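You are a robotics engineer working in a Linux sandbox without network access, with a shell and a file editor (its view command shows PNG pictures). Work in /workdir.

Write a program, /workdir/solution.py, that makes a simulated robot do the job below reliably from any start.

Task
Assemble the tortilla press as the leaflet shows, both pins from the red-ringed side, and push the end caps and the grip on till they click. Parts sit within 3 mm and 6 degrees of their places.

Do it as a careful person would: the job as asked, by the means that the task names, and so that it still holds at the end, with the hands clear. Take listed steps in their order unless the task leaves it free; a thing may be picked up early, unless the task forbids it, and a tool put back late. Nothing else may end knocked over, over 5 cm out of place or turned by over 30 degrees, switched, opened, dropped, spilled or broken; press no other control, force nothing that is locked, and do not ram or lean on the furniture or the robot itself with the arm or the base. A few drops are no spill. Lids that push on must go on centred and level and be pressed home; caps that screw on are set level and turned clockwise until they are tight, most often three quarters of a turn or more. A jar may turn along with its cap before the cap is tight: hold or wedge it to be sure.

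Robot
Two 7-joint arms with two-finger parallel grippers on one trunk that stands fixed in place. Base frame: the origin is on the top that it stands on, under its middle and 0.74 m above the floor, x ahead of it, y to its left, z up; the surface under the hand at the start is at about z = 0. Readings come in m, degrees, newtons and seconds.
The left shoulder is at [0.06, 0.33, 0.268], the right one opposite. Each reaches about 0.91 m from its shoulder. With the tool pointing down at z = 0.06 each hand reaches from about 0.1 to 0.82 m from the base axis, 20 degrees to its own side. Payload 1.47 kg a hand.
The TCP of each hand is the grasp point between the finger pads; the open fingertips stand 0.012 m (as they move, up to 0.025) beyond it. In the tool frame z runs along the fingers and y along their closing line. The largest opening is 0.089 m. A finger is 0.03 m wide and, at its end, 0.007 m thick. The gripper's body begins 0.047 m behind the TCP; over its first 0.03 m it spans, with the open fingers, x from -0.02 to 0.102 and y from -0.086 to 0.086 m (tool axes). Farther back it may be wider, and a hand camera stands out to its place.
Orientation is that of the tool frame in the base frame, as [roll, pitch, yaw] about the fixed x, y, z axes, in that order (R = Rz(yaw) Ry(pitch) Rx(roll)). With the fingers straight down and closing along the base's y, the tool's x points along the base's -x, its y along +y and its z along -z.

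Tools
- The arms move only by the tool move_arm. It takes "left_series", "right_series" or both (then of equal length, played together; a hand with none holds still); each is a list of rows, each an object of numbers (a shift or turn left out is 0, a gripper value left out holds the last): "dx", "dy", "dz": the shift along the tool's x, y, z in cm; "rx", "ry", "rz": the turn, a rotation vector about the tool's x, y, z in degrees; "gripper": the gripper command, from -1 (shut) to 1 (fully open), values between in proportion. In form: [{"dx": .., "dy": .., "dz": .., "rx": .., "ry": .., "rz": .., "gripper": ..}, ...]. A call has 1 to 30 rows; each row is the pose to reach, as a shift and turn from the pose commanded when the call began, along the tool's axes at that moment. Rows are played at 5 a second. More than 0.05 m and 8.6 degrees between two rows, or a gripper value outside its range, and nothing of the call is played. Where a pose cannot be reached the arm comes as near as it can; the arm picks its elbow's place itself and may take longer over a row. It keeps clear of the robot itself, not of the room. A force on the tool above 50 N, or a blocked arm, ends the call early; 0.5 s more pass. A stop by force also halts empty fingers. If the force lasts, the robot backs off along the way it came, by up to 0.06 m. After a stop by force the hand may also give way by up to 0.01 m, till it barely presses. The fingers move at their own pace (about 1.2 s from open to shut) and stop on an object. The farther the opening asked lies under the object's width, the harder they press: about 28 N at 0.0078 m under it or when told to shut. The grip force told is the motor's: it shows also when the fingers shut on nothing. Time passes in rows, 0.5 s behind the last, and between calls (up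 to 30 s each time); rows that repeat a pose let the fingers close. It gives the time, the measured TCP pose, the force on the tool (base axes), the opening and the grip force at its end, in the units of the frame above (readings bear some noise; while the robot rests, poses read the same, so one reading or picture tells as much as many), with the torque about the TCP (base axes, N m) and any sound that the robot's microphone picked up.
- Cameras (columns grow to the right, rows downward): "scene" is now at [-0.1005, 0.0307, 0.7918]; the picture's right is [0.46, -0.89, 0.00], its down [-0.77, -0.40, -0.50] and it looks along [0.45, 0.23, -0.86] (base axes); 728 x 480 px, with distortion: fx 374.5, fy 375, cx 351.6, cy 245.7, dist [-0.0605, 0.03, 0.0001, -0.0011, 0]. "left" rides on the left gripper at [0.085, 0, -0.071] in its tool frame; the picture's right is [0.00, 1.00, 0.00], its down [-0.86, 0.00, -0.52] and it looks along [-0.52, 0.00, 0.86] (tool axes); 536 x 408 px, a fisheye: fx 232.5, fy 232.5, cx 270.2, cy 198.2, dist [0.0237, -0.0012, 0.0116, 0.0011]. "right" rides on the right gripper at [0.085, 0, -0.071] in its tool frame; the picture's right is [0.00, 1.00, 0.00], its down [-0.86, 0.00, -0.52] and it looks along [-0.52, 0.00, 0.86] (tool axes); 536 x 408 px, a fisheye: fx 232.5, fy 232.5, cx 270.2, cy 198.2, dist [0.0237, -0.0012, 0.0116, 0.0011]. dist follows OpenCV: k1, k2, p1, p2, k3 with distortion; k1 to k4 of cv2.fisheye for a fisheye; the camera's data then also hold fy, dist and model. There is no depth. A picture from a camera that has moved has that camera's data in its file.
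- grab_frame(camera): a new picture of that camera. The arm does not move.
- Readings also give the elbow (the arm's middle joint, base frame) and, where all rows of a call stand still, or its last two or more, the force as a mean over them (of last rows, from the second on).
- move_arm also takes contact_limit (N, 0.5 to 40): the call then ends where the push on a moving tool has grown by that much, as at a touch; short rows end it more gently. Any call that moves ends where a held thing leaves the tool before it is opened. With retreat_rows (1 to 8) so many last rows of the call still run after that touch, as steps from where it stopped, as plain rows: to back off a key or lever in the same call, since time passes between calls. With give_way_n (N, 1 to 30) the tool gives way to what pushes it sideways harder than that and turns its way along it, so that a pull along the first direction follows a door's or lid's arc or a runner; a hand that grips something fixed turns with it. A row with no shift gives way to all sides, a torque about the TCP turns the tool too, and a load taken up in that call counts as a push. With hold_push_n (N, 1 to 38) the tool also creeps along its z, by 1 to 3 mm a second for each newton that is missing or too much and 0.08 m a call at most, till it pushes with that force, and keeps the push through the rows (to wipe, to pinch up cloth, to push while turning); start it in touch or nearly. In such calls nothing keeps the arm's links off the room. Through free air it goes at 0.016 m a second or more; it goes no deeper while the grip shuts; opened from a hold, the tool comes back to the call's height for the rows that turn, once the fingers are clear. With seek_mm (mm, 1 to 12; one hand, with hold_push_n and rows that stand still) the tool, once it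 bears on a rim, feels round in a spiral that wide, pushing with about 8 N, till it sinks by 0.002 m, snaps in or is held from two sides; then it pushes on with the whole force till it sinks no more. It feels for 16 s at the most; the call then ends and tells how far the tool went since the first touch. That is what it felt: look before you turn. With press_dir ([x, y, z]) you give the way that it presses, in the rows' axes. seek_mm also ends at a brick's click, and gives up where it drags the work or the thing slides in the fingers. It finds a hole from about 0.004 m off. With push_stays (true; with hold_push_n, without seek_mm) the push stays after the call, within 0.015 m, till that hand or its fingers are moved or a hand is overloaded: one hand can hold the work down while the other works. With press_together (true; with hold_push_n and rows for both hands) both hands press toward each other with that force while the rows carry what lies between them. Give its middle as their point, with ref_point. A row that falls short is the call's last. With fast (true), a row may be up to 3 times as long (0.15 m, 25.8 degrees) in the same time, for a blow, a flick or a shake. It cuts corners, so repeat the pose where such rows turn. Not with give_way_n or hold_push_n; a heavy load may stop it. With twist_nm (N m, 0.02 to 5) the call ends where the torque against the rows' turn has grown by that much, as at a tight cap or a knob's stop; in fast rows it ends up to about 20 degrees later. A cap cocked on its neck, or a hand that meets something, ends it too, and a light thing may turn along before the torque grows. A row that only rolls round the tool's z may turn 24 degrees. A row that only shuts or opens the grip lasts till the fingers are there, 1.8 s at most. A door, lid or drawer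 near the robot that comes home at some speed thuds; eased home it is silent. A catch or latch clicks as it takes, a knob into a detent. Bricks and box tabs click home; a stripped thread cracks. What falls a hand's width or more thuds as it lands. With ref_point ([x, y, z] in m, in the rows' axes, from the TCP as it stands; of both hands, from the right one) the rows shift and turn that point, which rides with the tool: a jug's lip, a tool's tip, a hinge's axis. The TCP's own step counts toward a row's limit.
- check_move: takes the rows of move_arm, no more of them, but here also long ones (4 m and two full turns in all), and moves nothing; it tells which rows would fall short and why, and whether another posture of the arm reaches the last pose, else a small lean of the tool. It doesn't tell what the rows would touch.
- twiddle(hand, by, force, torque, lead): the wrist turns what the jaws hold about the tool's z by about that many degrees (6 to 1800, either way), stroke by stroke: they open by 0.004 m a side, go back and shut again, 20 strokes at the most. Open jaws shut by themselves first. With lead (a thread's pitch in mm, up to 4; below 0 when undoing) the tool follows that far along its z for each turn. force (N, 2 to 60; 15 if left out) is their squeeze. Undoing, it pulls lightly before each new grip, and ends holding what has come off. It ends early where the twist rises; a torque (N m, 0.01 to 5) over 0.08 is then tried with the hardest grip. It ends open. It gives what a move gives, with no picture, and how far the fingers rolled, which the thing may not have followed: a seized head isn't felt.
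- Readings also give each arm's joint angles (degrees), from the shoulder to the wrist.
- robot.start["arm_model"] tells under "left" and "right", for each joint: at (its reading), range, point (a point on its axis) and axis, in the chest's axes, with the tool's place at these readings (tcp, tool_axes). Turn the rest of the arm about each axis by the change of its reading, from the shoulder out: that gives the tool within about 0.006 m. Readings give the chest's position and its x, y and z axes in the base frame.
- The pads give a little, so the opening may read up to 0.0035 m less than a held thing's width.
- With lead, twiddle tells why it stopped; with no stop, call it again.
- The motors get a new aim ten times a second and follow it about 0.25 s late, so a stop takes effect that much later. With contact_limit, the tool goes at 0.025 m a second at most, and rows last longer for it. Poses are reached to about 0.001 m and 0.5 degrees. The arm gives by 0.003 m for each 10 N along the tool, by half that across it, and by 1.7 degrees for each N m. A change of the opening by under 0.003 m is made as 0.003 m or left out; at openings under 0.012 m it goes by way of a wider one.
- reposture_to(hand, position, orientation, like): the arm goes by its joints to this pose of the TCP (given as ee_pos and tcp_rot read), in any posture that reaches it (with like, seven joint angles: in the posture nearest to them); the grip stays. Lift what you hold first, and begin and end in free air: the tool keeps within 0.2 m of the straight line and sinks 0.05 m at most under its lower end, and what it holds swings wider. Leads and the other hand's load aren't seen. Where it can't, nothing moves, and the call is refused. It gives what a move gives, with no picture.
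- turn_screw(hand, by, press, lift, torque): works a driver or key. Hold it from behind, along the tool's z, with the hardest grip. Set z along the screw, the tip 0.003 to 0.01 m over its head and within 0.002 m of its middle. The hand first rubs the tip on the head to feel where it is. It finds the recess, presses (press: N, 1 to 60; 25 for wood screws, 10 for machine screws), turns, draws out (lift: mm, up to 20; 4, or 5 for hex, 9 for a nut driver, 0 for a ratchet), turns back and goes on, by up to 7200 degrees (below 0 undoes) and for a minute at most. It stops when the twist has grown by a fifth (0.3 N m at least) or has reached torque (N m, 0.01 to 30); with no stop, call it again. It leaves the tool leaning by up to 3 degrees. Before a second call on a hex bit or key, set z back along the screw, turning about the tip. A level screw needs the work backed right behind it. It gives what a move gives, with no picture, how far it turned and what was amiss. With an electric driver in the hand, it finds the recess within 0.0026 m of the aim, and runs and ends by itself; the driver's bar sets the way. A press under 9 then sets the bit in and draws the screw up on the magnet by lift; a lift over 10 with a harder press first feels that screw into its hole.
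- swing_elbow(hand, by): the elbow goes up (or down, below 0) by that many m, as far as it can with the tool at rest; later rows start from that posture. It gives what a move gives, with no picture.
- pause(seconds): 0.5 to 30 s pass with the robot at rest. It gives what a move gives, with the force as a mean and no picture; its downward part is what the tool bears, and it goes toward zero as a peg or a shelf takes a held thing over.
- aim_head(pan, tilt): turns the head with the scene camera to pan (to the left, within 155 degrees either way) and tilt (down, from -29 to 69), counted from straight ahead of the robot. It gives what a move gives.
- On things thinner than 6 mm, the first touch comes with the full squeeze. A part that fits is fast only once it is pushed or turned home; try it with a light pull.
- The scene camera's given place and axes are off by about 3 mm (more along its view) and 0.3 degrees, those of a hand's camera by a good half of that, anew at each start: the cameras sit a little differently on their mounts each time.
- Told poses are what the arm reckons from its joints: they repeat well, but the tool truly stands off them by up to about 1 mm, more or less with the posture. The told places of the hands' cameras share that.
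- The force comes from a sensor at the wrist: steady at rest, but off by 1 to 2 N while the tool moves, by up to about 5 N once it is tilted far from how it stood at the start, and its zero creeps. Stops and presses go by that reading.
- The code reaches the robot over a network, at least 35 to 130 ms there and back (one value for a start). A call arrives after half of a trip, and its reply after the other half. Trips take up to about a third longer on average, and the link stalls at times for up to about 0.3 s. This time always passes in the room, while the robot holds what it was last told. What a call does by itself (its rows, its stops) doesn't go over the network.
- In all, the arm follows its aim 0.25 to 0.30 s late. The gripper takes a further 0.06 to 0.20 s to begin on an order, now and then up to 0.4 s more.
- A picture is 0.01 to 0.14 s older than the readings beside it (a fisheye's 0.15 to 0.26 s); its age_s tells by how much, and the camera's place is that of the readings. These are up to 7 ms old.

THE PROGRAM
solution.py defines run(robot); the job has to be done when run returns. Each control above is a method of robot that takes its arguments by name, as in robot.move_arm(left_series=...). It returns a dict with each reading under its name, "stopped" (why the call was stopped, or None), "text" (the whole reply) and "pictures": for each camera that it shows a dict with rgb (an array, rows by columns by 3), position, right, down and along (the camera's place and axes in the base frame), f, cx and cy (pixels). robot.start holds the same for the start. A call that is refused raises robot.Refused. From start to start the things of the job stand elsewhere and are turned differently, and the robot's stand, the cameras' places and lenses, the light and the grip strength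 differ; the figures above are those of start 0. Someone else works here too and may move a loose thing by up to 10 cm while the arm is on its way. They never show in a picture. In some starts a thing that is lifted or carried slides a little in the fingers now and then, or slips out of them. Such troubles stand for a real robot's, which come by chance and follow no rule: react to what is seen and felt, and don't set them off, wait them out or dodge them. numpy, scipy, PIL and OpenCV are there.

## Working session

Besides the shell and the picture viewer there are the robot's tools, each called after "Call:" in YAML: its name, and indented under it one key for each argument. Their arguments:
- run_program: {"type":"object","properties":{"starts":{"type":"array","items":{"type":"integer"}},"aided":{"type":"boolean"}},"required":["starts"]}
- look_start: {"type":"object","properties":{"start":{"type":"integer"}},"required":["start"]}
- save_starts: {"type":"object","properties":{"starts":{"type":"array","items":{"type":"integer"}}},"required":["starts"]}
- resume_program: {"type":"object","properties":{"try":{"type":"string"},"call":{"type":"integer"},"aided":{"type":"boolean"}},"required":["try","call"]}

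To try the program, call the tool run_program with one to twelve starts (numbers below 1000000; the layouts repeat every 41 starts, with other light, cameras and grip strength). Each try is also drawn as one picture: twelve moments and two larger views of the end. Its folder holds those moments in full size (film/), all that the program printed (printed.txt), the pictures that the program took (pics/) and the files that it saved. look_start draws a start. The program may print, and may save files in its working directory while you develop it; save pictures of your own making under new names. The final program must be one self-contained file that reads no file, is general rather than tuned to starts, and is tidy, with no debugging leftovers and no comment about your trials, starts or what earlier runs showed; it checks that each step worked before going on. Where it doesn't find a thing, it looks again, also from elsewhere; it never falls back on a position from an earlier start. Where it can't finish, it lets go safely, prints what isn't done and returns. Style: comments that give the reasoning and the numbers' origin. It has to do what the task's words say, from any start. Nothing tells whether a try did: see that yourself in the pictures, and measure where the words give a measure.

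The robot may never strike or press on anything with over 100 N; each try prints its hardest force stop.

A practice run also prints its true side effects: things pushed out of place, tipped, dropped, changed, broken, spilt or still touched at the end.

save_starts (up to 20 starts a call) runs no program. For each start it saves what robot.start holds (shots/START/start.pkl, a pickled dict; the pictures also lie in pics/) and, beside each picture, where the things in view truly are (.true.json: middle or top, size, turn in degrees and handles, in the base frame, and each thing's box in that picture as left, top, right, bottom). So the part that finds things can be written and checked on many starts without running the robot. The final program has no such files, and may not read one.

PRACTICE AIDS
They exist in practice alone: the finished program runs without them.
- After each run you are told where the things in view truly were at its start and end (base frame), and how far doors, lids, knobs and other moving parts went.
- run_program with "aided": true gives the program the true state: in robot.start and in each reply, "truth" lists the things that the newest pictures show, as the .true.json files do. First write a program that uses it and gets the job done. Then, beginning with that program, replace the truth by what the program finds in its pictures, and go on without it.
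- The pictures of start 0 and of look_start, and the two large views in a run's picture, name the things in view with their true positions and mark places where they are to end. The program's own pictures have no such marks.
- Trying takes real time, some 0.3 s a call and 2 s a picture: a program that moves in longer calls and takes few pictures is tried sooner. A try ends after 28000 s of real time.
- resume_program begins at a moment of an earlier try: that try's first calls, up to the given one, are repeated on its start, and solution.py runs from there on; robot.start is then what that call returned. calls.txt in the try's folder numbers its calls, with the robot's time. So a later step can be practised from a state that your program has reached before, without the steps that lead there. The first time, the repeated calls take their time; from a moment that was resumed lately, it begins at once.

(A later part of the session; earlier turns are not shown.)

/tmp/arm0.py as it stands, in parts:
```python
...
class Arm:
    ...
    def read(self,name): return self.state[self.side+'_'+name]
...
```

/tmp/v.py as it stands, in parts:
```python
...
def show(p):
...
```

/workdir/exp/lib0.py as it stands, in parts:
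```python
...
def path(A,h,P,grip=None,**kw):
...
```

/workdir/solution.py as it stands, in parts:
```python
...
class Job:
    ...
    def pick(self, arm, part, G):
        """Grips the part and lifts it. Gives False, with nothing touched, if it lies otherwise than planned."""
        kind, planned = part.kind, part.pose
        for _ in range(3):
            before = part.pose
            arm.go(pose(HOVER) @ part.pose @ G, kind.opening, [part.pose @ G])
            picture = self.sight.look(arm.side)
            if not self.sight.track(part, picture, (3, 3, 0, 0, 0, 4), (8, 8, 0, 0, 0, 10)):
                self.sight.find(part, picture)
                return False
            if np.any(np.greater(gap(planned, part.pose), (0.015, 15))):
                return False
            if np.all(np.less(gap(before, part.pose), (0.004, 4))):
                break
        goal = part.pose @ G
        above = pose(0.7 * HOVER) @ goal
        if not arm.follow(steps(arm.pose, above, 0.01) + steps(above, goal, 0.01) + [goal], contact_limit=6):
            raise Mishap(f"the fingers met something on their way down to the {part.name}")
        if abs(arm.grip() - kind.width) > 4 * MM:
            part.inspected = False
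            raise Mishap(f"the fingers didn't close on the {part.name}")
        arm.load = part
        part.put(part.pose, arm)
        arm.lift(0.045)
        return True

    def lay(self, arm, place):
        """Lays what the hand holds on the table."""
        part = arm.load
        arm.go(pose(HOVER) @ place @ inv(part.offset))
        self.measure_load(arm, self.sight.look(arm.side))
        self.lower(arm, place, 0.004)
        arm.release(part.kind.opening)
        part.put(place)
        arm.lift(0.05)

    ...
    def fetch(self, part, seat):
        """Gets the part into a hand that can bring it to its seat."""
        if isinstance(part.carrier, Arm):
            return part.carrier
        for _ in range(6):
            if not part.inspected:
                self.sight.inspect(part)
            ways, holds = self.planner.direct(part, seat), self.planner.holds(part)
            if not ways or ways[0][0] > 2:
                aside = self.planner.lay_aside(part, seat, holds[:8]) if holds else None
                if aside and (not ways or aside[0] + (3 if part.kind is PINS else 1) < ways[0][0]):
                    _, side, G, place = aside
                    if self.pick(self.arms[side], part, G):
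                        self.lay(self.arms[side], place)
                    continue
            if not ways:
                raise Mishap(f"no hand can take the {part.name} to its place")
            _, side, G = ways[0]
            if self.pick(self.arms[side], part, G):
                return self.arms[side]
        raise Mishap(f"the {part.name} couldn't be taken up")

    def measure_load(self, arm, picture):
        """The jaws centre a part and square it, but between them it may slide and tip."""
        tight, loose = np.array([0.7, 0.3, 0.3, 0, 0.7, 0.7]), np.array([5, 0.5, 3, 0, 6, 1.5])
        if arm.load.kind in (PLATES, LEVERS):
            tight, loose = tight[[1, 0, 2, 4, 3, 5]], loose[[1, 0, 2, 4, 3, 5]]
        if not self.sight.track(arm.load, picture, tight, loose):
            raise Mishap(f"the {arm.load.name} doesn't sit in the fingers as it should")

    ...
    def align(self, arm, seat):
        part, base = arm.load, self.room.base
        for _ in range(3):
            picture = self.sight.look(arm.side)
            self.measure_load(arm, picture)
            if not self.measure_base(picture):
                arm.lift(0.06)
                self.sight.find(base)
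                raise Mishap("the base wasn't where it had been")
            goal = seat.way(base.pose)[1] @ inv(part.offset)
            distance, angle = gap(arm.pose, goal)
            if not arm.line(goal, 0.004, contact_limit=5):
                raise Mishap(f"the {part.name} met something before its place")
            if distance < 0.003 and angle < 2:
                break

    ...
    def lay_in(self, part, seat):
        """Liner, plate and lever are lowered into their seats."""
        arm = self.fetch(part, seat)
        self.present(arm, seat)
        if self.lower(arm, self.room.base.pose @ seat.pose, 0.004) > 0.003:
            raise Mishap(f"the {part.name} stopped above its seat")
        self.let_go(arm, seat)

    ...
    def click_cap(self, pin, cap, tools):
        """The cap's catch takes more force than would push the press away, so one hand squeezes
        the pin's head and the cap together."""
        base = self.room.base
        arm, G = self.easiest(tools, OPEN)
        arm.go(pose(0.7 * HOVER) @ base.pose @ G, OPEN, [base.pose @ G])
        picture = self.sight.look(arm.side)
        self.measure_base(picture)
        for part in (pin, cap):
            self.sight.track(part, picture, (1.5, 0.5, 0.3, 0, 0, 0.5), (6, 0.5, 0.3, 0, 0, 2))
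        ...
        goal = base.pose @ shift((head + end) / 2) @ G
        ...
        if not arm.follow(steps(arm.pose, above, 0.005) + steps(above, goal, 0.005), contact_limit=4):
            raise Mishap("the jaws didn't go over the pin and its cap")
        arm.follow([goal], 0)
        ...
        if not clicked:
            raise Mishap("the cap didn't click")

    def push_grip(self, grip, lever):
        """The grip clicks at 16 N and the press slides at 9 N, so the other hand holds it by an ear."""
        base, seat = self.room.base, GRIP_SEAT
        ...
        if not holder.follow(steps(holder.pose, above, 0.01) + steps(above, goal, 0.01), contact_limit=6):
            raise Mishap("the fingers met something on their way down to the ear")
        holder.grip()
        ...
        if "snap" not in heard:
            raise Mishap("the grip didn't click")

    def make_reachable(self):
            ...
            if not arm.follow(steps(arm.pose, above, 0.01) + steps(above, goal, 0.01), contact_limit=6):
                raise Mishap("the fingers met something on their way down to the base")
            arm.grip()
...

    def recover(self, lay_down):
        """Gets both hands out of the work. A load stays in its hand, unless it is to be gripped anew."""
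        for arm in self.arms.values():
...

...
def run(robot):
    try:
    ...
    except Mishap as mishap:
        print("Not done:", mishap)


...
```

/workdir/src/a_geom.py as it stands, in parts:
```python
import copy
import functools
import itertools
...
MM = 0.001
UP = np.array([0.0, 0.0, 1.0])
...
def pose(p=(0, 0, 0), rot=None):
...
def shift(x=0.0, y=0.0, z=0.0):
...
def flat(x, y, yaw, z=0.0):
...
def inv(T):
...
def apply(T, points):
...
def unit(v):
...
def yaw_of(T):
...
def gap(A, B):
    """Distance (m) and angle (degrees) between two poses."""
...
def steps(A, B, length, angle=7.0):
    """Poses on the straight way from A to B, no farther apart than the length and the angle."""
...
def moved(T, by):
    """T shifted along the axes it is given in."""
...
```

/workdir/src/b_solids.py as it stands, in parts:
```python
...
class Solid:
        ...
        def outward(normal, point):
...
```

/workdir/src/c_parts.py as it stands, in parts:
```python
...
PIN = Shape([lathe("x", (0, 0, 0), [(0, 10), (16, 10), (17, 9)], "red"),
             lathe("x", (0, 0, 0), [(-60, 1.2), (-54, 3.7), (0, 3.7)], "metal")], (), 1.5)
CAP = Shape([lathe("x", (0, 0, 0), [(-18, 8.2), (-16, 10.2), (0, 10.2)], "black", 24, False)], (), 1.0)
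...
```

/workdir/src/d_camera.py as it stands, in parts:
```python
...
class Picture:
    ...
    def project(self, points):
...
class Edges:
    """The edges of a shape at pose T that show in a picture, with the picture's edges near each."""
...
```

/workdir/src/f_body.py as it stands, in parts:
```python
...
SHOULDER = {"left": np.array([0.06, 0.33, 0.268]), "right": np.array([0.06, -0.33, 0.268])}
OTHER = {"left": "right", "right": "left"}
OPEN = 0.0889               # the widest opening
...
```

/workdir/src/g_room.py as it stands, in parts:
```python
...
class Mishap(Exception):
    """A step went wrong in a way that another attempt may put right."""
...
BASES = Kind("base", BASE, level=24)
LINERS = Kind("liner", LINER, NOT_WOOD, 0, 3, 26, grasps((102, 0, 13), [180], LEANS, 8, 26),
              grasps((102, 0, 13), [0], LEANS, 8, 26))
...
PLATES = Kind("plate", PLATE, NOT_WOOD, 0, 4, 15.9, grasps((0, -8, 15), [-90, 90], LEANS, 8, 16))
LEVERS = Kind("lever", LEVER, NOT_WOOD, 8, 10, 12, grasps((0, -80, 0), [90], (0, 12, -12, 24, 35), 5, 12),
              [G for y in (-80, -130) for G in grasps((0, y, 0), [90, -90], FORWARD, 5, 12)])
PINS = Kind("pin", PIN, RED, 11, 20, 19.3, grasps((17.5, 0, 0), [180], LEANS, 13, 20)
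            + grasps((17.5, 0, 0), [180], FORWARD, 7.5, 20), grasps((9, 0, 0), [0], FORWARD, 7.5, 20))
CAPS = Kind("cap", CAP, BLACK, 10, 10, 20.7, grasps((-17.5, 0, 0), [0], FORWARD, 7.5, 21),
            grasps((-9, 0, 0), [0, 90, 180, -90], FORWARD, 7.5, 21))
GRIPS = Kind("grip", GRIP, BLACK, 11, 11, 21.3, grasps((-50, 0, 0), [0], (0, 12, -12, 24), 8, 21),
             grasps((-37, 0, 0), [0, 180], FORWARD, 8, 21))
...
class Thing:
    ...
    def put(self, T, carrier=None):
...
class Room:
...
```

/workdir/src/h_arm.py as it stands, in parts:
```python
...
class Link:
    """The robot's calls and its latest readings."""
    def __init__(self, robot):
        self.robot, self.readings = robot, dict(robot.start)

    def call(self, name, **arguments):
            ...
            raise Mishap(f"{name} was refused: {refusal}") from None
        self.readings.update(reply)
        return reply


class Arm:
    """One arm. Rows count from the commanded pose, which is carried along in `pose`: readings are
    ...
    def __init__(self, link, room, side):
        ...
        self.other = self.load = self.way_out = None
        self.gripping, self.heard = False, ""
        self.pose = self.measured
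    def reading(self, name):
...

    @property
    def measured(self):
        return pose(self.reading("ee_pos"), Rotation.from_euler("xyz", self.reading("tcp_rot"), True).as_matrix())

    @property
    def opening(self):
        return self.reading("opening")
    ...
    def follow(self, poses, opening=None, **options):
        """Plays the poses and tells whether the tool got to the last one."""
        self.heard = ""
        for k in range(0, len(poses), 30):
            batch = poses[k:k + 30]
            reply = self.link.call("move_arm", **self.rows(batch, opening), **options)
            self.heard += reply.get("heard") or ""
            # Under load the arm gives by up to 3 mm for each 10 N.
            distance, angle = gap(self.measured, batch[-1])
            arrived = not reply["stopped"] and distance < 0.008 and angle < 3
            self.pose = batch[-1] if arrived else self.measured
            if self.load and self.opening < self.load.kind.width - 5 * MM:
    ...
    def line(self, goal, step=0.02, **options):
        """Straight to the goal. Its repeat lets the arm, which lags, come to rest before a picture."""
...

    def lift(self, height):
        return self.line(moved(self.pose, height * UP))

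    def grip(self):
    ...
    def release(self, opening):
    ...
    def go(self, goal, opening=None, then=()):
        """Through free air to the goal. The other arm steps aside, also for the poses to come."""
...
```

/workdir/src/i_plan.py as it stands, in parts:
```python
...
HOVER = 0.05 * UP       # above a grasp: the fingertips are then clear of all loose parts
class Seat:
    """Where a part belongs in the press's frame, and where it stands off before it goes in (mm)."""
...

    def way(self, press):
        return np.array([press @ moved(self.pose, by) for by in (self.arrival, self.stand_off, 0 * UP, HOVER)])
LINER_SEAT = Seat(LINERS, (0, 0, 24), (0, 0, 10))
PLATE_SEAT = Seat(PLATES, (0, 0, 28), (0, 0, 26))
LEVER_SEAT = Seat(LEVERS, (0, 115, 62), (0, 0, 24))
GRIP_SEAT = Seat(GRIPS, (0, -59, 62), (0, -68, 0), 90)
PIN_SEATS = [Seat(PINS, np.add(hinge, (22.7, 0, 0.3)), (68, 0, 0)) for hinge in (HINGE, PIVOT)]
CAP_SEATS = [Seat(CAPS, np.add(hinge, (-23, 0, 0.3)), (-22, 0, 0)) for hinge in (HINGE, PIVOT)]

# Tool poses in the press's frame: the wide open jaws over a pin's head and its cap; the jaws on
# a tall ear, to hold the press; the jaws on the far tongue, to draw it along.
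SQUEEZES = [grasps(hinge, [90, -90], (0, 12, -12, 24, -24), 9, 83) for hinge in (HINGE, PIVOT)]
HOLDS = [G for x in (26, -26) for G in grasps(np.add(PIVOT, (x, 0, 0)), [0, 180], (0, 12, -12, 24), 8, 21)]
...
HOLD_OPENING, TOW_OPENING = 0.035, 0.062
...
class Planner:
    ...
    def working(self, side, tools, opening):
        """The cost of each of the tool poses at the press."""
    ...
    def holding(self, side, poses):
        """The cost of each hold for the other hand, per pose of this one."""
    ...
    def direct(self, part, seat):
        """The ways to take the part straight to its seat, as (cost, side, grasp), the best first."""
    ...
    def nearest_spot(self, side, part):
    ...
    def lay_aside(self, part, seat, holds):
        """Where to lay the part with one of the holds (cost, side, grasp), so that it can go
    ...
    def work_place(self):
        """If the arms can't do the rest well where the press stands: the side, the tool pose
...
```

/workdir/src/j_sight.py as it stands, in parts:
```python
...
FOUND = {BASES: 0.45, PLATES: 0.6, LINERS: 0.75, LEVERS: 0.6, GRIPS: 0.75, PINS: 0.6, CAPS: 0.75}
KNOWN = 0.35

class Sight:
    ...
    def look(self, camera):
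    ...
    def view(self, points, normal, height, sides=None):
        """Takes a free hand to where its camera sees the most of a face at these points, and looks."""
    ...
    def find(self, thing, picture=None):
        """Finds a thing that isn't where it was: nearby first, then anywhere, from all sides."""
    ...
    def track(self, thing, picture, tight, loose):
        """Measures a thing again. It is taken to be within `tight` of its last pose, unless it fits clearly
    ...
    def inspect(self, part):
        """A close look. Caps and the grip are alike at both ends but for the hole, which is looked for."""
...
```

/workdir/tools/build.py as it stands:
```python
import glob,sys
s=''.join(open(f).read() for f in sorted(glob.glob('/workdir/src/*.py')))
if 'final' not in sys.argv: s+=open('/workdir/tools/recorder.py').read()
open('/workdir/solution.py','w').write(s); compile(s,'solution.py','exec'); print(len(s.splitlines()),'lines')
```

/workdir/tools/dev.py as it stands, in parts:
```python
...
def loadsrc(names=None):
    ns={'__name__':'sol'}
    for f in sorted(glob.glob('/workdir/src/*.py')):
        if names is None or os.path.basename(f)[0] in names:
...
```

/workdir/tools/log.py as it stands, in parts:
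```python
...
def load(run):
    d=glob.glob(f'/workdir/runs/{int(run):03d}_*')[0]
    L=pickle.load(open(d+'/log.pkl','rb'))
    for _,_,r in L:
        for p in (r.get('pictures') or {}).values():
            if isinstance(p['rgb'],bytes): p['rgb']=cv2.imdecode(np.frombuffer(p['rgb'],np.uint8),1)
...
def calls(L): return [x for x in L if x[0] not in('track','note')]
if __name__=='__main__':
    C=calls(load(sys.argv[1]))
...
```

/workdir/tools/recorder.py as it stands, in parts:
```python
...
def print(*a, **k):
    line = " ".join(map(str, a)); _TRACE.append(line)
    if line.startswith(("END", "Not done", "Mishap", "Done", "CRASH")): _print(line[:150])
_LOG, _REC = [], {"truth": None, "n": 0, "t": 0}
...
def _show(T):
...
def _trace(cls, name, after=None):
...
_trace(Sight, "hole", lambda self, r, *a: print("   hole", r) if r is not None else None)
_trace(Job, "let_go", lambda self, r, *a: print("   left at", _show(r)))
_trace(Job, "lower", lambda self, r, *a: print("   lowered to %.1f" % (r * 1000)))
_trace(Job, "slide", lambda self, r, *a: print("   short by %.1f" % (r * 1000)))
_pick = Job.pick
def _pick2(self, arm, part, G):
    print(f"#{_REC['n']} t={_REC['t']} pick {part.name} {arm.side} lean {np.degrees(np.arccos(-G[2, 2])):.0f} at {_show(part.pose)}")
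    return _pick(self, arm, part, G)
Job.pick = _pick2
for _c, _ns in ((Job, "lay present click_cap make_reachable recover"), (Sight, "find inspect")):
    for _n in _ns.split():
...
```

```bash
cd /workdir && python3 - <<'E'
import re
p='src/k_job.py'; s=open(p).read()
def rep(a,b,s=None,p=None):
    t=open(p).read(); assert t.count(a)==1,(p,a,t.count(a)); open(p,'w').write(t.replace(a,b))
open('/tmp/rep.py','w').write('''
def rep(p,a,b):
    p='/workdir/src/'+p if '/' not in p else p
    t=open(p).read(); assert t.count(a)==1,(p,a[:60],t.count(a)); open(p,'w').write(t.replace(a,b))
''')
E
cat > src/k_job.py <<'E'


# ----------------------------------------------------------------------------
# The job
# ----------------------------------------------------------------------------

class Job:
    def __init__(self, robot):
        self.link, self.room = Link(robot), Room()
        self.arms = {side: Arm(self.link, self.room, side) for side in SHOULDER}
        for side, arm in self.arms.items():
            arm.other = self.arms[OTHER[side]]
        self.sight, self.planner = Sight(self.link, self.room, self.arms), Planner(self.room)

    def pick(self, arm, part, G, seat):
        """Grips the part and lifts it. Gives False, with nothing touched, if it lies otherwise than planned."""
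        kind, planned, seated = part.kind, part.pose, part.carrier is not None
        for _ in range(3):
            before = part.pose
            arm.go(pose(HOVER) @ part.pose @ G, kind.opening, [part.pose @ G])
            picture = self.sight.look(arm.side)
            if not self.sight.track(part, picture, (3, 3, 0, 0, 0, 4), (8, 8, 0, 0, 0, 10)):
                self.sight.find(part, picture)
                return False
            if np.any(np.greater(gap(planned, part.pose), (0.015, 15))):
                return False
            if np.all(np.less(gap(before, part.pose), (0.004, 4))):
                break
        if not arm.descend(part.pose @ G, 6):
            part.inspected = seated
            raise Mishap(f"the fingers met something on their way down to the {part.name}")
        if abs(arm.grip() - kind.width) > 4 * MM:
            part.inspected = seated
            raise Mishap(f"the fingers didn't close on the {part.name}")
        arm.load = part
        part.put(part.pose, arm)
        # What is already on the press has to come off the way that it went on.
        if seated and not arm.line(moved(arm.pose, seat.outward(self.room.base.pose)), 0.004, contact_limit=8):
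            self.leave(arm, self.room.base)
            raise Mishap(f"the {part.name} doesn't come off the press")
        arm.lift(0.045)
        return True

    def leave(self, arm, carrier=None):
        part = arm.load
        arm.release(part.kind.opening)
        part.put(part.pose, carrier)
        arm.lift(0.045)

    def lay(self, arm, place):
        """Lays what the hand holds on the table."""
        part = arm.load
        arm.go(pose(HOVER) @ place @ inv(part.offset))
        part.inspected = self.measure_load(arm, self.sight.look(arm.side))
        self.lower(arm, place)
        self.leave(arm)
        part.put(place)

    def lower(self, arm, place):
        """Lowers the load till its weight is off the hand and it presses with some 3 N, for which
        the arm gives by up to 4 mm. Tells how far above its place it stopped."""
        goal = place @ inv(arm.load.offset)
        near, below = pose(0.006 * UP) @ goal, pose(-0.004 * UP) @ goal
        arm.follow(steps(arm.pose, near, 0.005) + steps(near, below, 0.002),
                   contact_limit=7 if arm.load.kind is PLATES else 4)
        return arm.load.pose[2, 3] - place[2, 3]

    def fetch(self, part, seat):
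        """Gets the part into a hand that can bring it to its seat."""
        if isinstance(part.carrier, Arm):
            return part.carrier
        for _ in range(6):
            if not part.inspected:
                self.sight.inspect(part)
            ways, holds = self.planner.direct(part, seat), self.planner.holds(part)
            if not ways or ways[0][0] > 2:
                aside = self.planner.lay_aside(part, seat, holds[:8]) if holds else None
                if aside and (not ways or aside[0] + (3 if part.kind is PINS else 1) < ways[0][0]):
                    _, side, G, place = aside
                    if self.pick(self.arms[side], part, G, seat):
                        self.lay(self.arms[side], place)
                    continue
            if not ways:
                part.inspected = part.carrier is not None
                raise Mishap(f"no hand can take the {part.name} to its place")
            _, side, G = ways[0]
            if self.pick(self.arms[side], part, G, seat):
                return self.arms[side]
        raise Mishap(f"the {part.name} couldn't be taken up")

    def measure_load(self, arm, picture):
        """The jaws centre a part and square it, but between them it may slide and tip."""
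        tight, loose = np.array([0.7, 0.3, 0.3, 0, 0.7, 0.7]), np.array([5, 0.5, 4, 0, 6, 1.5])
        if arm.load.kind in (PLATES, LEVERS):
            tight, loose = tight[[1, 0, 2, 4, 3, 5]], loose[[1, 0, 2, 4, 3, 5]]
        return self.sight.track(arm.load, picture, tight, loose)

    def measure_base(self, picture):
        if not self.sight.track(self.room.base, picture, (1.5, 1.5, 0.3, 0, 0, 0.5), (8, 8, 0.3, 0, 0, 4)):
            self.sight.find(self.room.base, picture)
            raise Mishap("the base wasn't where it had been")
        self.room.base.put(flat(*self.room.base.pose[:2, 3], yaw_of(self.room.base.pose),
                                np.clip(self.room.base.pose[2, 3], -0.8 * MM, 0.8 * MM)))

    def present(self, arm, seat):
        way = seat.way(self.room.base.pose) @ inv(arm.load.offset)
        arm.go(way[0], then=way[1:])
        self.align(arm, seat)

    def align(self, arm, seat):
        """Brings the load to the stand-off before its seat. Load and press are measured in the same
        picture, so that the errors of the arm and the camera's place cancel."""
        part, lever = arm.load, self.room.parts[2]
        for _ in range(4):
            picture = self.sight.look(arm.side)
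            if not self.measure_load(arm, picture):
                raise Mishap(f"the {part.name} doesn't sit in the fingers as it should")
            self.measure_base(picture)
            press = self.room.base.pose
            if part.kind is GRIPS:
                # The lever has play on its pin, so the grip is lined up with the lever itself.
                self.sight.track(lever, picture, (0.5, 0.5, 0.3, 0.2, 0, 0.7), (1, 1, 0.3, 0.5, 0, 3))
                press = lever.pose @ inv(LEVER_SEAT.pose)
            goal = seat.way(press)[1] @ inv(part.offset)
            distance, angle = gap(arm.pose, goal)
            if not arm.descend(goal, 5):
                raise Mishap(f"the {part.name} met something before its place")
            if distance < 0.003 and angle < 2:
                break

    def let_go(self, arm, seat):
        """Leaves the load on the press and looks from above whether it stays in its seat."""
        part, base = arm.load, self.room.base
        self.leave(arm, base)
        part.put(base.pose @ seat.pose, base)
        picture = self.sight.look(arm.side)
        self.measure_base(picture)
        if not self.sight.track(part, picture, (1.5, 1.5, 0.5, 0, 0, 1), (6, 6, 1, 0, 0, 5)):
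            self.sight.find(part, picture)
            raise Mishap(f"the {part.name} didn't stay on the press")
        if not seat.holds(part):
            raise Mishap(f"the {part.name} isn't quite in its place")

    def lay_in(self, part, seat):
        """Liner, plate and lever are lowered into their seats."""
        arm = self.fetch(part, seat)
        self.present(arm, seat)
        if self.lower(arm, self.room.base.pose @ seat.pose) > 0.003:
            raise Mishap(f"the {part.name} stopped above its seat")
        self.let_go(arm, seat)

    def slide(self, arm, seat, force, beyond):
        """Pushes the load along its axis to its seat. Tells by how much it stopped short."""
        place = self.room.base.pose @ seat.pose
        inward = -unit(seat.outward(self.room.base.pose))
        if arm.way_out is None:
            arm.way_out = arm.pose
        arm.line(moved(place, beyond * inward) @ inv(arm.load.offset), 0.004, contact_limit=force)
        return (place - arm.measured @ arm.load.offset)[:3, 3] @ inward

    def slide_in(self, part, seat):
        """Pins and caps slide in loosely; 5 N is less than moves the press."""
        arm = self.fetch(part, seat)
        self.present(arm, seat)
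        if self.slide(arm, seat, 5, 0.001 if part.kind is PINS else 0) > 0.003:
            raise Mishap(f"the {part.name} stopped short of its seat")
        self.let_go(arm, seat)

    def click_cap(self, pin, cap, tools):
        """The cap's catch takes more force than would push the press away, so one hand squeezes
        the pin's head and the cap together."""
        base = self.room.base
        cost, side, G = min(((cost + 0.5 * gap(arm.pose, base.pose @ G)[0], side, G) for side, arm in self.arms.items()
                             for cost, G in zip(self.planner.working(side, tools, OPEN), tools)), key=lambda way: way[0])
        if not np.isfinite(cost):
            raise Mishap("no hand reaches the pin and its cap")
        arm = self.arms[side]
        arm.go(pose(0.7 * HOVER) @ base.pose @ G, OPEN, [base.pose @ G])
        picture = self.sight.look(side)
        self.measure_base(picture)
        for part in (pin, cap):
            self.sight.track(part, picture, (1.5, 0.5, 0.3, 0, 0, 0.5), (6, 0.5, 0.3, 0, 0, 2))
        head, end = pin.offset[0, 3] + PIN.high[0], cap.offset[0, 3] + CAP.low[0]
        if not arm.descend(base.pose @ shift((head + end) / 2) @ G, 4):
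            raise Mishap("the jaws didn't go over the pin and its cap")
        self.link.heard = ""
        length = arm.grip()
        # The pair may have play between the ears; it is left with the pin's head against its ear.
        arm.line(base.pose @ shift(-0.001) @ G, 0.002)
        arm.release(OPEN)
        arm.lift(0.05)
        # Clicked together they measure 81.3 mm in the jaws, loose 2 mm more.
        if "snap" not in self.link.heard and not 0.0795 < length < 0.0822:
            raise Mishap("the cap didn't click")

    def push_grip(self, grip):
        """The grip clicks at 16 N and the press slides at 9 N, so the other hand holds it by an ear."""
        base, seat = self.room.base, GRIP_SEAT
        arm = self.fetch(grip, seat)
        holder = arm.other
        costs = self.planner.holding(arm.side, base.pose @ seat.pose @ inv(grip.offset))[0]
        if not np.isfinite(costs.min()):
            raise Mishap("the other hand can't hold the press")
        G = HOLDS[costs.argmin()]
        self.present(arm, seat)
        holder.go(pose(HOVER) @ base.pose @ G, HOLD_OPENING)
        self.measure_base(self.sight.look(holder.side))
        if not holder.descend(base.pose @ G, 6):
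            raise Mishap("the fingers met something on their way down to the ear")
        holder.grip()
        self.align(arm, seat)
        if self.slide(arm, seat, 10, -0.006) > 0.012:
            raise Mishap("the grip didn't go onto the lever")
        # Both arms give by some 0.5 mm for each newton, so the hand aims well beyond the seat.
        self.link.heard = ""
        for beyond in (0.012, 0.016, 0.020, 0.025):
            self.slide(arm, seat, 28, beyond)
            if "snap" in self.link.heard or arm.push > 27:
                break
        arm.ease()
        if "snap" not in self.link.heard:
            raise Mishap("the grip didn't click")
        arm.release(grip.kind.opening)
        grip.put(base.pose @ seat.pose, base)
        holder.release(HOLD_OPENING)
        holder.lift(0.06)
        arm.lift(0.06)

    def make_reachable(self):
        for _ in range(3):
            way = self.planner.work_place()
            if way is None:
                return
            side, G, places = way
            arm, base = self.arms[side], self.room.base
            arm.go(pose(1.5 * HOVER) @ base.pose @ G, TOW_OPENING, np.array(places[::3]) @ G)
            self.measure_base(self.sight.look(side))
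            goal = base.pose @ G
            if not arm.descend(goal, 6):
                raise Mishap("the fingers met something on their way down to the base")
            arm.grip()
            arm.follow([goal @ inv(G) @ inv(places[0]) @ T @ G for T in places[1:] + places[-1:]])
            place = arm.measured @ inv(G)
            base.put(flat(*place[:2, 3], yaw_of(place)))
            arm.release(TOW_OPENING)
            arm.lift(0.075)
            self.measure_base(self.sight.look(side))

    def check(self):
        """A last look from above, with both hands clear."""
        base = self.room.base
        picture = self.sight.view(apply(base.pose, base.shape.hull), UP, 0.18)
        self.measure_base(picture)
        for part, seat in zip(self.room.parts, SEATS):
            self.sight.track(part, picture, (1.5, 1.5, 0, 0, 0, 1), (4, 4, 0, 0, 0, 3))
            if not seat.holds(part):
                print(f"The {part.name} may have shifted")

    def recover(self, lay_down):
        """Gets both hands out of the work. A load stays in its hand, unless it is to be gripped anew."""
        for arm in sorted(self.arms.values(), key=lambda arm: arm.load is None):
            if arm.load is None:
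                arm.release(max(arm.opening + 14 * MM, 0.035))
            elif arm.way_out is not None and not arm.line(arm.way_out, 0.004, contact_limit=10):
                self.leave(arm, self.room.base)
            arm.way_out = None
            if arm.pose[2, 3] < 0.11:
                arm.lift(0.12 - arm.pose[2, 3])
        for arm in self.arms.values():
            if arm.load and lay_down:
                self.lay(arm, self.planner.nearest_spot(arm.side, arm.load))

    def attempt(self, step, *arguments):
        for count in range(8):
            try:
                if count:
                    self.recover(lay_down=count % 2 == 0)
                return step(*arguments)
            except Mishap as mishap:
                print("Mishap:", mishap)
                trouble = mishap
        raise trouble

    def assemble(self):
        liner, plate, lever, grip, *small = self.room.parts
        tasks = [("find the parts", self.sight.survey), ("lay in the liner", self.lay_in, liner, LINER_SEAT),
                 ("lay on the plate", self.lay_in, plate, PLATE_SEAT), ("place the press", self.make_reachable)]
        for k, hinge in enumerate(("plate", "lever")):
            pin, cap = small[k], small[2 + k]
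            tasks += [("lay in the lever", self.lay_in, lever, LEVER_SEAT)] * k
            tasks += [(f"pin the {hinge}", self.slide_in, pin, PIN_SEATS[k]),
                      (f"cap the {hinge}'s pin", self.slide_in, cap, CAP_SEATS[k]),
                      (f"click the {hinge}'s cap", self.click_cap, pin, cap, SQUEEZES[k])]
        tasks += [("push on the grip", self.push_grip, grip), ("check the press", self.check)]
        for k, (_, *step) in enumerate(tasks):
            try:
                self.attempt(*step)
            except Mishap:
                print("Not done:", ", ".join(task[0] for task in tasks[k:]))
                with contextlib.suppress(Mishap):
                    self.attempt(self.recover, True)
                return
        print("Done: the press is assembled.")


def run(robot):
    Job(robot).assemble()
E
python3 - <<'E'
exec(open('/tmp/rep.py').read())
rep('a_geom.py','import copy\n','import contextlib\nimport copy\n')
rep('h_arm.py','''        self.robot, self.readings = robot, dict(robot.start)''','''        self.robot, self.readings, self.heard = robot, dict(robot.start), ""''')
rep('h_arm.py','''        self.readings.update(reply)
''','''        self.readings.update(reply)
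        self.heard += reply.get("heard") or ""
''')
rep('h_arm.py','''        self.gripping, self.heard = False, ""''','''        self.gripping = False''')
rep('h_arm.py','''        self.heard = ""
        for k in range(0''','''        for k in range(0''')
rep('h_arm.py','''            self.heard += reply.get("heard") or ""
            # Under load the arm gives by up to 3 mm for each 10 N.
            distance, angle = gap(self.measured, batch[-1])
            arrived = not reply["stopped"] and distance < 0.008 and angle < 3
''','''            # Under load the arm gives by up to 0.6 mm and 0.1 degrees for each newton.
            distance, angle = gap(self.measured, batch[-1])
            arrived = not reply["stopped"] and distance < 0.006 + 0.6 * MM * self.push and angle < 3 + 0.1 * self.push
''')
rep('h_arm.py','''    @property
    def posture(self):''','''    @property
    def push(self):
        return float(np.linalg.norm(self.reading("wrist_force")))

    @property
    def posture(self):''')
rep('h_arm.py','''    def lift(self, height):
        return self.line(moved(self.pose, height * UP))
''','''    def descend(self, goal, force):
        """Level to above the goal, then down to it, unless something is in the way."""
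        above = moved(goal, max(self.pose[2, 3] - goal[2, 3] - 0.005, 0) * UP)
        return self.follow(steps(self.pose, above, 0.005) + steps(above, goal, 0.005) + [goal], contact_limit=force)

    def lift(self, height):
        return self.line(moved(self.pose, height * UP))

    def ease(self):
        """Gives way to what the hand pushes against, so that the arm doesn't spring when it lets go."""
        for _ in range(3):
            if self.push > 3:
                self.line(moved(self.pose, 0.5 * MM * np.array(self.reading("wrist_force"))), 0.004)
''')
rep('i_plan.py','''    def way(self, press):''','''    def outward(self, press):
        return press[:3, :3] @ self.stand_off

    def holds(self, part):
        """Whether the part is in the seat, with a margin for the measuring to the 3 mm and 6 degrees allowed."""
        off = apply(part.offset, self.kind.middle) - apply(self.pose, self.kind.middle)
        return np.hypot(*off[:2]) < 2.3 * MM and gap(part.offset, self.pose)[1] < 4

    def way(self, press):''')
rep('i_plan.py','''
# Tool poses in the press's frame''','''SEATS = [LINER_SEAT, PLATE_SEAT, LEVER_SEAT, GRIP_SEAT] + PIN_SEATS + CAP_SEATS

# Tool poses in the press's frame''')
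rep('j_sight.py','KNOWN = 0.35','KNOWN = 0.55')
rep('/workdir/tools/recorder.py','''_trace(Job, "let_go", lambda self, r, *a: print("   left at", _show(r)))
''','''_holds = Seat.holds
def _holds2(self, part):
    r = _holds(self, part); print("   seated", part.name, r, _show(inv(self.pose) @ part.offset)); return r
Seat.holds = _holds2
''')
rep('/workdir/tools/recorder.py','def _pick2(self, arm, part, G):','def _pick2(self, arm, part, G, *a):')
rep('/workdir/tools/recorder.py','return _pick(self, arm, part, G)','return _pick(self, arm, part, G, *a)')
rep('/workdir/tools/recorder.py','"lay present click_cap make_reachable recover"','"lay present click_cap make_reachable recover check"')
rep('/workdir/tools/recorder.py','("END", "Not done", "Mishap", "Done", "CRASH")','("END", "Not done", "Mishap", "Done", "CRASH", "The ")')
E
python3 tools/build.py
```

```text
1809 lines
```

Call:
run_program:
  starts: [22,0,10]

```text
start 22: the program ran to its end; ended at 397 s after 220 calls; force stops 0; side effects: none; picture: runs/016_start22/film.png
truly, at the start (base frame, m): tortilla press base middle [0.44, -0.161, 0.036], turned -90.0 degrees; press liner middle [0.426, -0.364, 0.011], turned -177.0 degrees; pressing plate middle [0.431, 0.05, 0.013], turned -99.0 degrees; press lever middle [0.317, 0.195, 0.008], turned -90.0 degrees; press pin middle [0.408, -0.541, 0.02], turned 22.0 degrees; press pin middle [0.463, -0.519, 0.02], turned -158.0 degrees; lever grip middle [0.318, 0.274, 0.011], turned -77.0 degrees; end cap middle [0.295, -0.383, 0.01], turned -113.0 degrees; end cap middle [0.278, -0.453, 0.01], turned -114.0 degrees; pin rest middle [0.433, -0.524, 0.011], turned -68.0 degrees; leaflet middle [0.684, -0.15, 0.133], turned -90.0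 degrees
truly, at the end (base frame, m): tortilla press base middle [0.444, -0.158, 0.036], turned -91.0 degrees; press liner middle [0.444, -0.174, 0.035], turned -91.0 degrees; pressing plate middle [0.424, -0.158, 0.041], turned -91.0 degrees; press lever middle [0.445, -0.159, 0.062], turned -91.0 degrees; press pin middle [0.329, -0.158, 0.038], turned -1.0 degrees; press pin middle [0.559, -0.162, 0.061], turned 179.0 degrees; lever grip middle [0.346, -0.157, 0.062], turned -91.0 degrees; end cap middle [0.559, -0.128, 0.061], turned 179.0 degrees; end cap middle [0.329, -0.124, 0.038], turned -1.0 degrees; leaflet middle [0.684, -0.15, 0.133], turned -90.0 degrees; pin rest middle [0.433, -0.524, 0.011], turned -68.0 degrees
truly, parts that move: stove front left knob turns from 180 (shut) to 0 (open) degrees: 180 at the start, 180 to 180 on the way, 180 at the end
Mishap: the pin stopped short of its seat
Mishap: the pin stopped short of its seat
Done: the press is assembled.
END calls=220 t=396.8 cpu=24

start 0: the program ran to its end; ended at 295 s after 191 calls; force stops 0; side effects: none; picture: runs/016_start0/film.png
truly, at the start (base frame, m): tortilla press base middle [0.356, 0.252, 0.036], turned -88.0 degrees; press liner middle [0.331, 0.042, 0.011], turned -176.0 degrees; pressing plate middle [0.391, 0.467, 0.013], turned -179.0 degrees; press lever middle [0.352, 0.607, 0.008], turned -90.0 degrees; press pin middle [0.525, -0.005, 0.02], turned -11.0 degrees; press pin middle [0.583, -0.016, 0.02], turned 169.0 degrees; lever grip middle [0.416, 0.666, 0.011], turned -70.0 degrees; end cap middle [0.393, -0.125, 0.01], turned -118.0 degrees; end cap middle [0.185, -0.05, 0.01], turned -69.0 degrees; pin rest middle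 [0.555, -0.004, 0.011], turned -101.0 degrees; leaflet middle [0.645, 0.292, 0.133], turned -92.0 degrees
truly, at the end (base frame, m): tortilla press base middle [0.355, 0.252, 0.036], turned -89.0 degrees; press liner middle [0.356, 0.236, 0.035], turned -89.0 degrees; pressing plate middle [0.335, 0.251, 0.041], turned -89.0 degrees; press lever middle [0.352, 0.607, 0.008], turned -90.0 degrees; press pin middle [0.525, -0.005, 0.02], turned -11.0 degrees; press pin middle [0.241, 0.244, 0.039], turned -173.0 degrees; lever grip middle [0.416, 0.666, 0.011], turned -70.0 degrees; end cap middle [0.243, 0.312, 0.01], turned -177.0 degrees; end cap middle [0.185, -0.05, 0.01], turned -69.0 degrees; leaflet middle [0.645, 0.292, 0.133], turned -92.0 degrees
truly, parts that move: stove front left knob turns from 180 (shut) to 0 (open) degrees: 180 at the start, 180 to 180 on the way, 180 at the end
Mishap: the pin stopped short of its seat
Mishap: the cap didn't stay on the press
Mishap: no hand can take the cap to its place
Mishap: no hand can take the cap to its place
Mishap: no hand can take the cap to its place
Mishap: no hand can take the cap to its place
Mishap: no hand can take the cap to its place
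Mishap: no hand can take the cap to its place
Mishap: no hand can take the cap to its place
Not done: cap the plate's pin, click the plate's cap, lay in the lever, pin the lever, cap the lever's pin, click the lever's cap, push on the grip, c
END calls=191 t=295.1 cpu=23

start 10: the program ran to its end; ended at 386 s after 213 calls; force stops 0; side effects: none; picture: runs/016_start10/film.png
truly, at the start (base frame, m): tortilla press base middle [0.315, 0.247, 0.036], turned -89.0 degrees; press liner middle [0.327, 0.042, 0.011], turned 179.0 degrees; pressing plate middle [0.257, 0.474, 0.013], turned -91.0 degrees; press lever middle [0.332, 0.608, 0.008], turned -83.0 degrees; press pin middle [0.414, -0.124, 0.02], turned 1.0 degrees; press pin middle [0.472, -0.123, 0.02], turned -179.0 degrees; lever grip middle [0.366, 0.694, 0.011], turned -111.0 degrees; end cap middle [0.136, 0.06, 0.01], turned -108.0 degrees; end cap middle [0.285, -0.187, 0.01], turned -124.0 degrees; pin rest middle [0.443, -0.117, 0.011], turned -89.0 degrees; leaflet middle [0.573, 0.249, 0.133], turned -92.0 degrees
truly, at the end (base frame, m): tortilla press base middle [0.281, 0.208, 0.036], turned -59.0 degrees; press liner middle [0.289, 0.194, 0.035], turned -59.0 degrees; pressing plate middle [0.263, 0.198, 0.041], turned -59.0 degrees; press lever middle [0.282, 0.207, 0.062], turned -58.0 degrees; press pin middle [0.183, 0.148, 0.039], turned 31.0 degrees; press pin middle [0.38, 0.267, 0.062], turned -146.0 degrees; lever grip middle [0.198, 0.155, 0.062], turned -58.0 degrees; end cap middle [0.362, 0.295, 0.062], turned 22.0 degrees; end cap middle [0.166, 0.176, 0.039], turned -151.0 degrees; pin rest middle [0.442, -0.117, 0.011], turned -88.0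 degrees; leaflet middle [0.573, 0.249, 0.133], turned -92.0 degrees
truly, parts that move: stove front left knob turns from 180 (shut) to 0 (open) degrees: 180 at the start, 180 to 180 on the way, 180 at the end
Mishap: the right arm has no free way
Mishap: the lever doesn't sit in the fingers as it should
The plate may have shifted
The lever may have shifted
The pin may have shifted
The pin may have shifted
The cap may have shifted
The cap may have shifted
Done: the press is assembled.
END calls=213 t=385.9 cpu=35
```

```bash
cd /workdir; sed -n '/pick pin/,$p' runs/016_start22/trace.txt | cut -c1-150 | grep -n -B12 -A3 Mishap | head -60; echo ======; sed -n '/pick pin/,/no hand/p' runs/016_start0/trace.txt | cut -c1-150
```

```text
4-#51 t=94.8 present right
5-   #54 track pin held True 0.91/0.93 n=106 d=(0.1 0.0 -0.1 | 0.0 0.0 0.2)
6-   #54 track base True 0.94/0.95 n=103 d=(0.7 -0.2 0.0 | 0.0 0.0 -0.2)
7-   #55 t=104.6 r lim=5 F=[-0.4, 0.0, -0.4] w=0.0195 
8-   #56 track pin held True 0.73/0.81 n=106 d=(2.3 -0.3 -1.9 | -0.0 -2.1 0.1)
9-   #56 track base True 0.95/0.95 n=105 d=(0.1 -0.0 0.0 | 0.0 0.0 -0.1)
10-   #57 t=106.1 r lim=5 F=[-0.1, 0.2, -0.5] w=0.0195 
11-   #58 track pin held True 0.80/0.79 n=106 d=(0.0 -0.1 -0.0 | -0.0 -0.0 0.0)
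12-   #58 track base True 0.93/0.93 n=110 d=(0.0 -0.1 0.0 | 0.0 0.0 0.0)
13-   #59 t=107.7 r lim=5 F=[-0.2, 0.2, -0.7] w=0.0195 
14-   #60 t=109.3 r lim=5 F=[-0.1, -0.1, -0.4] w=0.0195 TOUCH
15-   short by 61.5
16:Mishap: the pin stopped short of its seat
17-#60 t=109.3 recover 
18-   #61 t=110.6 r lim=10 F=[0.1, 0.1, -0.6] w=0.0195 
19-#63 t=113.3 present right
20-   #65 track pin held True 0.88/0.90 n=106 d=(0.0 0.0 0.0 | -0.0 0.1 -0.2)
21-   #65 track base True 0.96/0.97 n=87 d=(-1.3 -0.3 -0.0 | 0.0 0.0 -0.7)
22-   #66 t=118.3 r lim=5 F=[0.0, 0.0, -0.6] w=0.0195 
23-   #67 track pin held True 0.77/0.78 n=106 d=(0.0 -0.0 -0.0 | -0.0 -0.0 0.1)
24-   #67 track base True 0.94/0.94 n=111 d=(0.4 0.1 0.0 | 0.0 0.0 -0.2)
25-   #68 t=119.8 r lim=5 F=[-0.2, 0.1, -0.4] w=0.0195 
26-   #69 t=121.2 r lim=5 F=[-0.3, 0.2, -0.6] w=0.0195 TOUCH
27-   short by 61.0
28:Mishap: the pin stopped short of its seat
29-#69 t=121.2 recover 
30-   #70 t=122.5 r lim=10 F=[-0.3, 0.2, -0.4] w=0.0195 
31-#72 t=125.3 lay right
======
#56 t=99.3 pick pin right lean 0 at (580.0 -37.4 19.5 | 0.0 0.0 -98.8)
   #59 track pin True 0.91/0.91 n=46 d=(-1.1 -1.3 0.0 | 0.0 0.0 -1.9)
   #60 t=108.3 r lim=6 F=[-0.3, -0.1, -0.1] w=0.0333 
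#63 t=111.8 present right
   #66 track pin held True 0.89/0.94 n=107 d=(0.5 0.1 0.3 | -0.0 3.6 -0.0)
   #66 track base True 0.89/0.89 n=147 d=(-1.0 -0.7 0.0 | 0.0 0.0 -0.1)
   #67 t=121.9 r lim=5 F=[-0.1, 0.0, -0.5] w=0.0195 
   #68 track pin held True 0.88/0.88 n=107 d=(-0.0 -0.0 -0.0 | 0.0 0.0 0.1)
   #68 track base True 0.88/0.87 n=115 d=(0.2 -0.1 0.1 | 0.0 0.0 -0.0)
   #69 t=123.7 r lim=5 F=[-0.3, 0.2, 0.0] w=0.0195 
   #70 t=125.2 r lim=5 F=[0.2, 0.2, -0.3] w=0.0195 TOUCH
   short by 59.3
Mishap: the pin stopped short of its seat
#70 t=125.2 recover 
   #71 t=126.7 r lim=10 F=[-0.1, 0.1, -0.7] w=0.0195 
#73 t=129.2 present right
   #75 track pin held True 0.94/0.93 n=107 d=(0.2 -0.0 0.0 | 0.0 0.2 0.1)
   #75 track base True 0.87/0.87 n=119 d=(-0.8 -0.5 0.0 | 0.0 0.0 -0.2)
   #76 t=134.0 r lim=5 F=[-0.2, 0.1, -0.7] w=0.0195 
   #77 track pin held True 0.88/0.81 n=107 d=(0.0 0.0 -0.0 | 0.0 0.1 0.1)
   #77 track base True 0.87/0.87 n=115 d=(0.4 0.4 0.1 | 0.0 0.0 -0.2)
   #78 t=135.5 r lim=5 F=[-0.1, 0.1, -0.6] w=0.0195 
   #79 t=140.0 r lim=5 F=[-0.2, -1.4, -2.4] w=0.0192 
   short by 0.0
   #82 track base True 0.84/0.84 n=253 d=(-0.3 -0.2 -0.0 | 0.0 0.0 -0.0)
   #82 track pin True 0.75/0.81 n=45 d=(-0.3 0.2 -1.1 | 0.0 0.0 -0.5)
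   seated pin True (-0.3 0.2 -1.1 | 0.0 0.0 -0.5)
#82 t=142.7 inspect cap
   #84 search cap(397.9 -118.2 10.0 | 0.0 0.0 62.3)
   hole 0.009051263
   hole 0.7563855
#88 t=151.7 pick cap right lean 0 at (389.8 -133.8 10.0 | 0.0 0.0 -117.6)
   #90 track cap True 1.00/1.00 n=39 d=(0.5 -0.7 0.0 | 0.0 0.0 0.1)
   #91 t=157.8 r lim=6 F=[0.0, -0.1, 0.2] w=0.0348 
#94 t=161.6 present right
   #97 track cap held True 0.99/1.00 n=25 d=(-1.8 -0.0 0.3 | 0.0 0.3 0.0)
   #97 track base True 0.84/0.85 n=198 d=(1.4 -0.4 -0.0 | 0.0 0.0 0.1)
   #98 t=170.8 r lim=5 F=[0.3, -0.3, -0.2] w=0.0208 
   #99 track cap held True 1.00/1.00 n=23 d=(-0.3 -0.0 0.0 | 0.0 0.0 0.0)
   #99 track base True 0.85/0.85 n=157 d=(-0.4 0.3 0.2 | 0.0 0.0 -0.0)
   #100 t=172.4 r lim=5 F=[-0.1, -0.1, -0.1] w=0.0208 
   #101 t=174.5 r lim=5 F=[0.2, 0.1, -0.6] w=0.0208 TOUCH
   short by 2.6
   #104 track base True 0.89/0.89 n=220 d=(0.8 -0.1 0.0 | 0.0 0.0 0.2)
   #104 track cap False 0.26/0.42 n=26 d=(0.0 0.0 0.0 | 0.0 0.0 0.0)
#104 t=177.2 find cap
   #104 search cap(243.4 318.5 10.0 | 0.0 0.0 90.5)
Mishap: the cap didn't stay on the press
#104 t=177.2 recover 
#107 t=181.0 inspect cap
   #110 search cap(243.0 303.4 10.0 | 0.0 0.0 -89.6)
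   hole 0.07121897
   hole 0.37718123
Mishap: no hand can take the cap to its place
```

```bash
cd /workdir && cat tools/dev.py | head -60; cat > tools/log.py.new <<'E'
E
rm tools/log.py.new
python3 - <<'E'
exec(open('/tmp/rep.py').read())
rep('/workdir/tools/log.py',"""    d=glob.glob(f'/workdir/runs/{int(run):03d}_*')[0]
""","""    a,_,b=str(run).partition(':')
    d=glob.glob(f'/workdir/runs/{int(a):03d}_'+(f'start{b}' if b else '*'))[0]
""")
E
cat > tools/show.py <<'E'
"""show.py RUN[:start] focusname zoom n n ... : overlay of the tracked things at these calls"""
import sys,glob; sys.path.insert(0,'/workdir/tools')
from log import *
for f in sorted(glob.glob('/workdir/src/*.py')): exec(open(f).read())
SH={k.name:k.shape for k in (BASES,LINERS,PLATES,LEVERS,PINS,CAPS,GRIPS)}
def panel(L,n,focus,half,size=420,draw=True,at=None):
    C=calls(L); data=list(C[n][2]['pictures'].values())[-1]
    tr=[x[1] for x in L if x[0]=='track' and x[1]['n']==n]
    pic=Picture(data,tr[0]['frame'] if tr else None)
    f=[t for t in tr if t['name']==focus]
    c=pic.project(apply(f[-1]['after'],at if at is not None else (SH[focus].low+SH[focus].high)/2)) if f else np.array([pic.width/2,pic.height/2])
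    if not f: half=max(half,204)
    z=size/(2*half); M=np.array([[z,0,-z*(c[0]-half)],[0,z,-z*(c[1]-half)]])
    im=cv2.warpAffine(pic.rgb,M,(size,size),flags=cv2.INTER_CUBIC)
    for t in tr if draw else []:
        e=Edges(pic,SH[t['name']],t['after'],2)
        for u in e.pixels@M[:,:2].T+M[:,2]: cv2.circle(im,(int(round(u[0])),int(round(u[1]))),1,(0,255,0) if t['name']==focus else (0,160,255),-1)
    cv2.putText(im,str(n),(5,18),0,0.6,(255,255,0),2)
    return im
if __name__=='__main__':
    L=load(sys.argv[1]); ims=[panel(L,int(n.strip('r')),sys.argv[2],float(sys.argv[3]),draw='r' not in n) for n in sys.argv[4:]]
    while len(ims)%3 and len(ims)>3: ims.append(0*ims[0])
    cv2.imwrite('/tmp/show.png',np.vstack([np.hstack(ims[i:i+3]) for i in range(0,len(ims),3)])[...,::-1])
E
export OMP_NUM_THREADS=1 OPENBLAS_NUM_THREADS=1; python3 tools/show.py 16:22 pin 80 54 56 58 58r 67 67r
```

```text
import sys,glob,pickle,json
import os
def loadsrc(names=None):
    ns={'__name__':'sol'}
    for f in sorted(glob.glob('/workdir/src/*.py')):
        if names is None or os.path.basename(f)[0] in names:
            exec(compile(open(f).read(),f,'exec'),ns)
    return ns
def loadpic(png):
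    import cv2
    c=json.load(open(png[:-4]+'.json')); c['rgb']=cv2.imread(png)[:,:,::-1].copy(); return c
def overlay(ns,pic,items,size=480,pad=12,gamma=0.8,box=None):
    import numpy as np,cv2
    E=[ns['Edges'](pic,s,T,3) for s,T in items]
    allp=np.vstack([e.pixels for e in E])
    if box is None:
        if len(allp)==0: return cv2.resize(pic.rgb,(size,size))
        lo,hi=allp.min(0)-pad,allp.max(0)+pad
    else: lo,hi=np.array(box[:2],float),np.array(box[2:],float)
    c=(lo+hi)/2; h=(hi-lo).max()/2; s=size/(2*h)
    M=np.array([[s,0,size/2-s*c[0]],[0,s,size/2-s*c[1]]])
    im=cv2.warpAffine(pic.rgb,M,(size,size),flags=cv2.INTER_CUBIC)
    im=(255*(im/255.)**gamma).astype(np.uint8)
    for e,(sh,T) in zip(E,items):
        if not len(e.pixels): continue
        m=e.pull(T,0.9)[2]
        for p,k in zip(e.pixels,m):
            q=(p*s+M[:,2])
            cv2.circle(im,(int(q[0]*16),int(q[1]*16)),14,(0,255,0) if k>0.4 else (255,0,255),-1,cv2.LINE_AA,4)
    return im
def grid(ims,out,cols=4):
    import numpy as np,cv2
    ims=list(ims)
    while len(ims)%cols: ims.append(np.zeros_like(ims[0]))
    cv2.imwrite(out,np.vstack([np.hstack(ims[i:i+cols]) for i in range(0,len(ims),cols)])[:,:,::-1])
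def fitdims(ns,build,d,obs,sig=1.0,iters=3,blur=0.8,verbose=True):
    """obs: list of (picture, pose). Optimise dims d (mm) with poses fixed."""
    import numpy as np
    d=np.array(d,float); d0=d.copy(); sig=np.ones(len(d))*sig
    for it in range(iters):
        S=build(d); SS=[]
        for i in range(len(d)):
            for e in (1e-3,-1e-3):
                dd=d.copy(); dd[i]+=e; s=build(dd)
                if len(s.points)==len(S.points): break
            SS.append((s,e))
        H=np.diag(1/sig**2); g=-(d-d0)/sig**2
        for pic,T in obs:
            E=ns["Edges"](pic,S,T,int(max(3,2.2*blur)))
            if not len(E.index): continue
            away,w,_=E.pull(T,blur); m0=E.miss(T); J=[]
            for s,e in SS:
                if len(s.points)!=len(S.points): J.append(m0*0); continue
                E.points=s.points[E.index]; J.append((E.miss(T)-m0)/e)
            J=np.array(J).T; H+=(J.T*w)@J; g+=(J.T*w)@away
        d=d+np.linalg.solve(H,g)
    return d,np.sqrt(np.diag(np.linalg.inv(H)))
```

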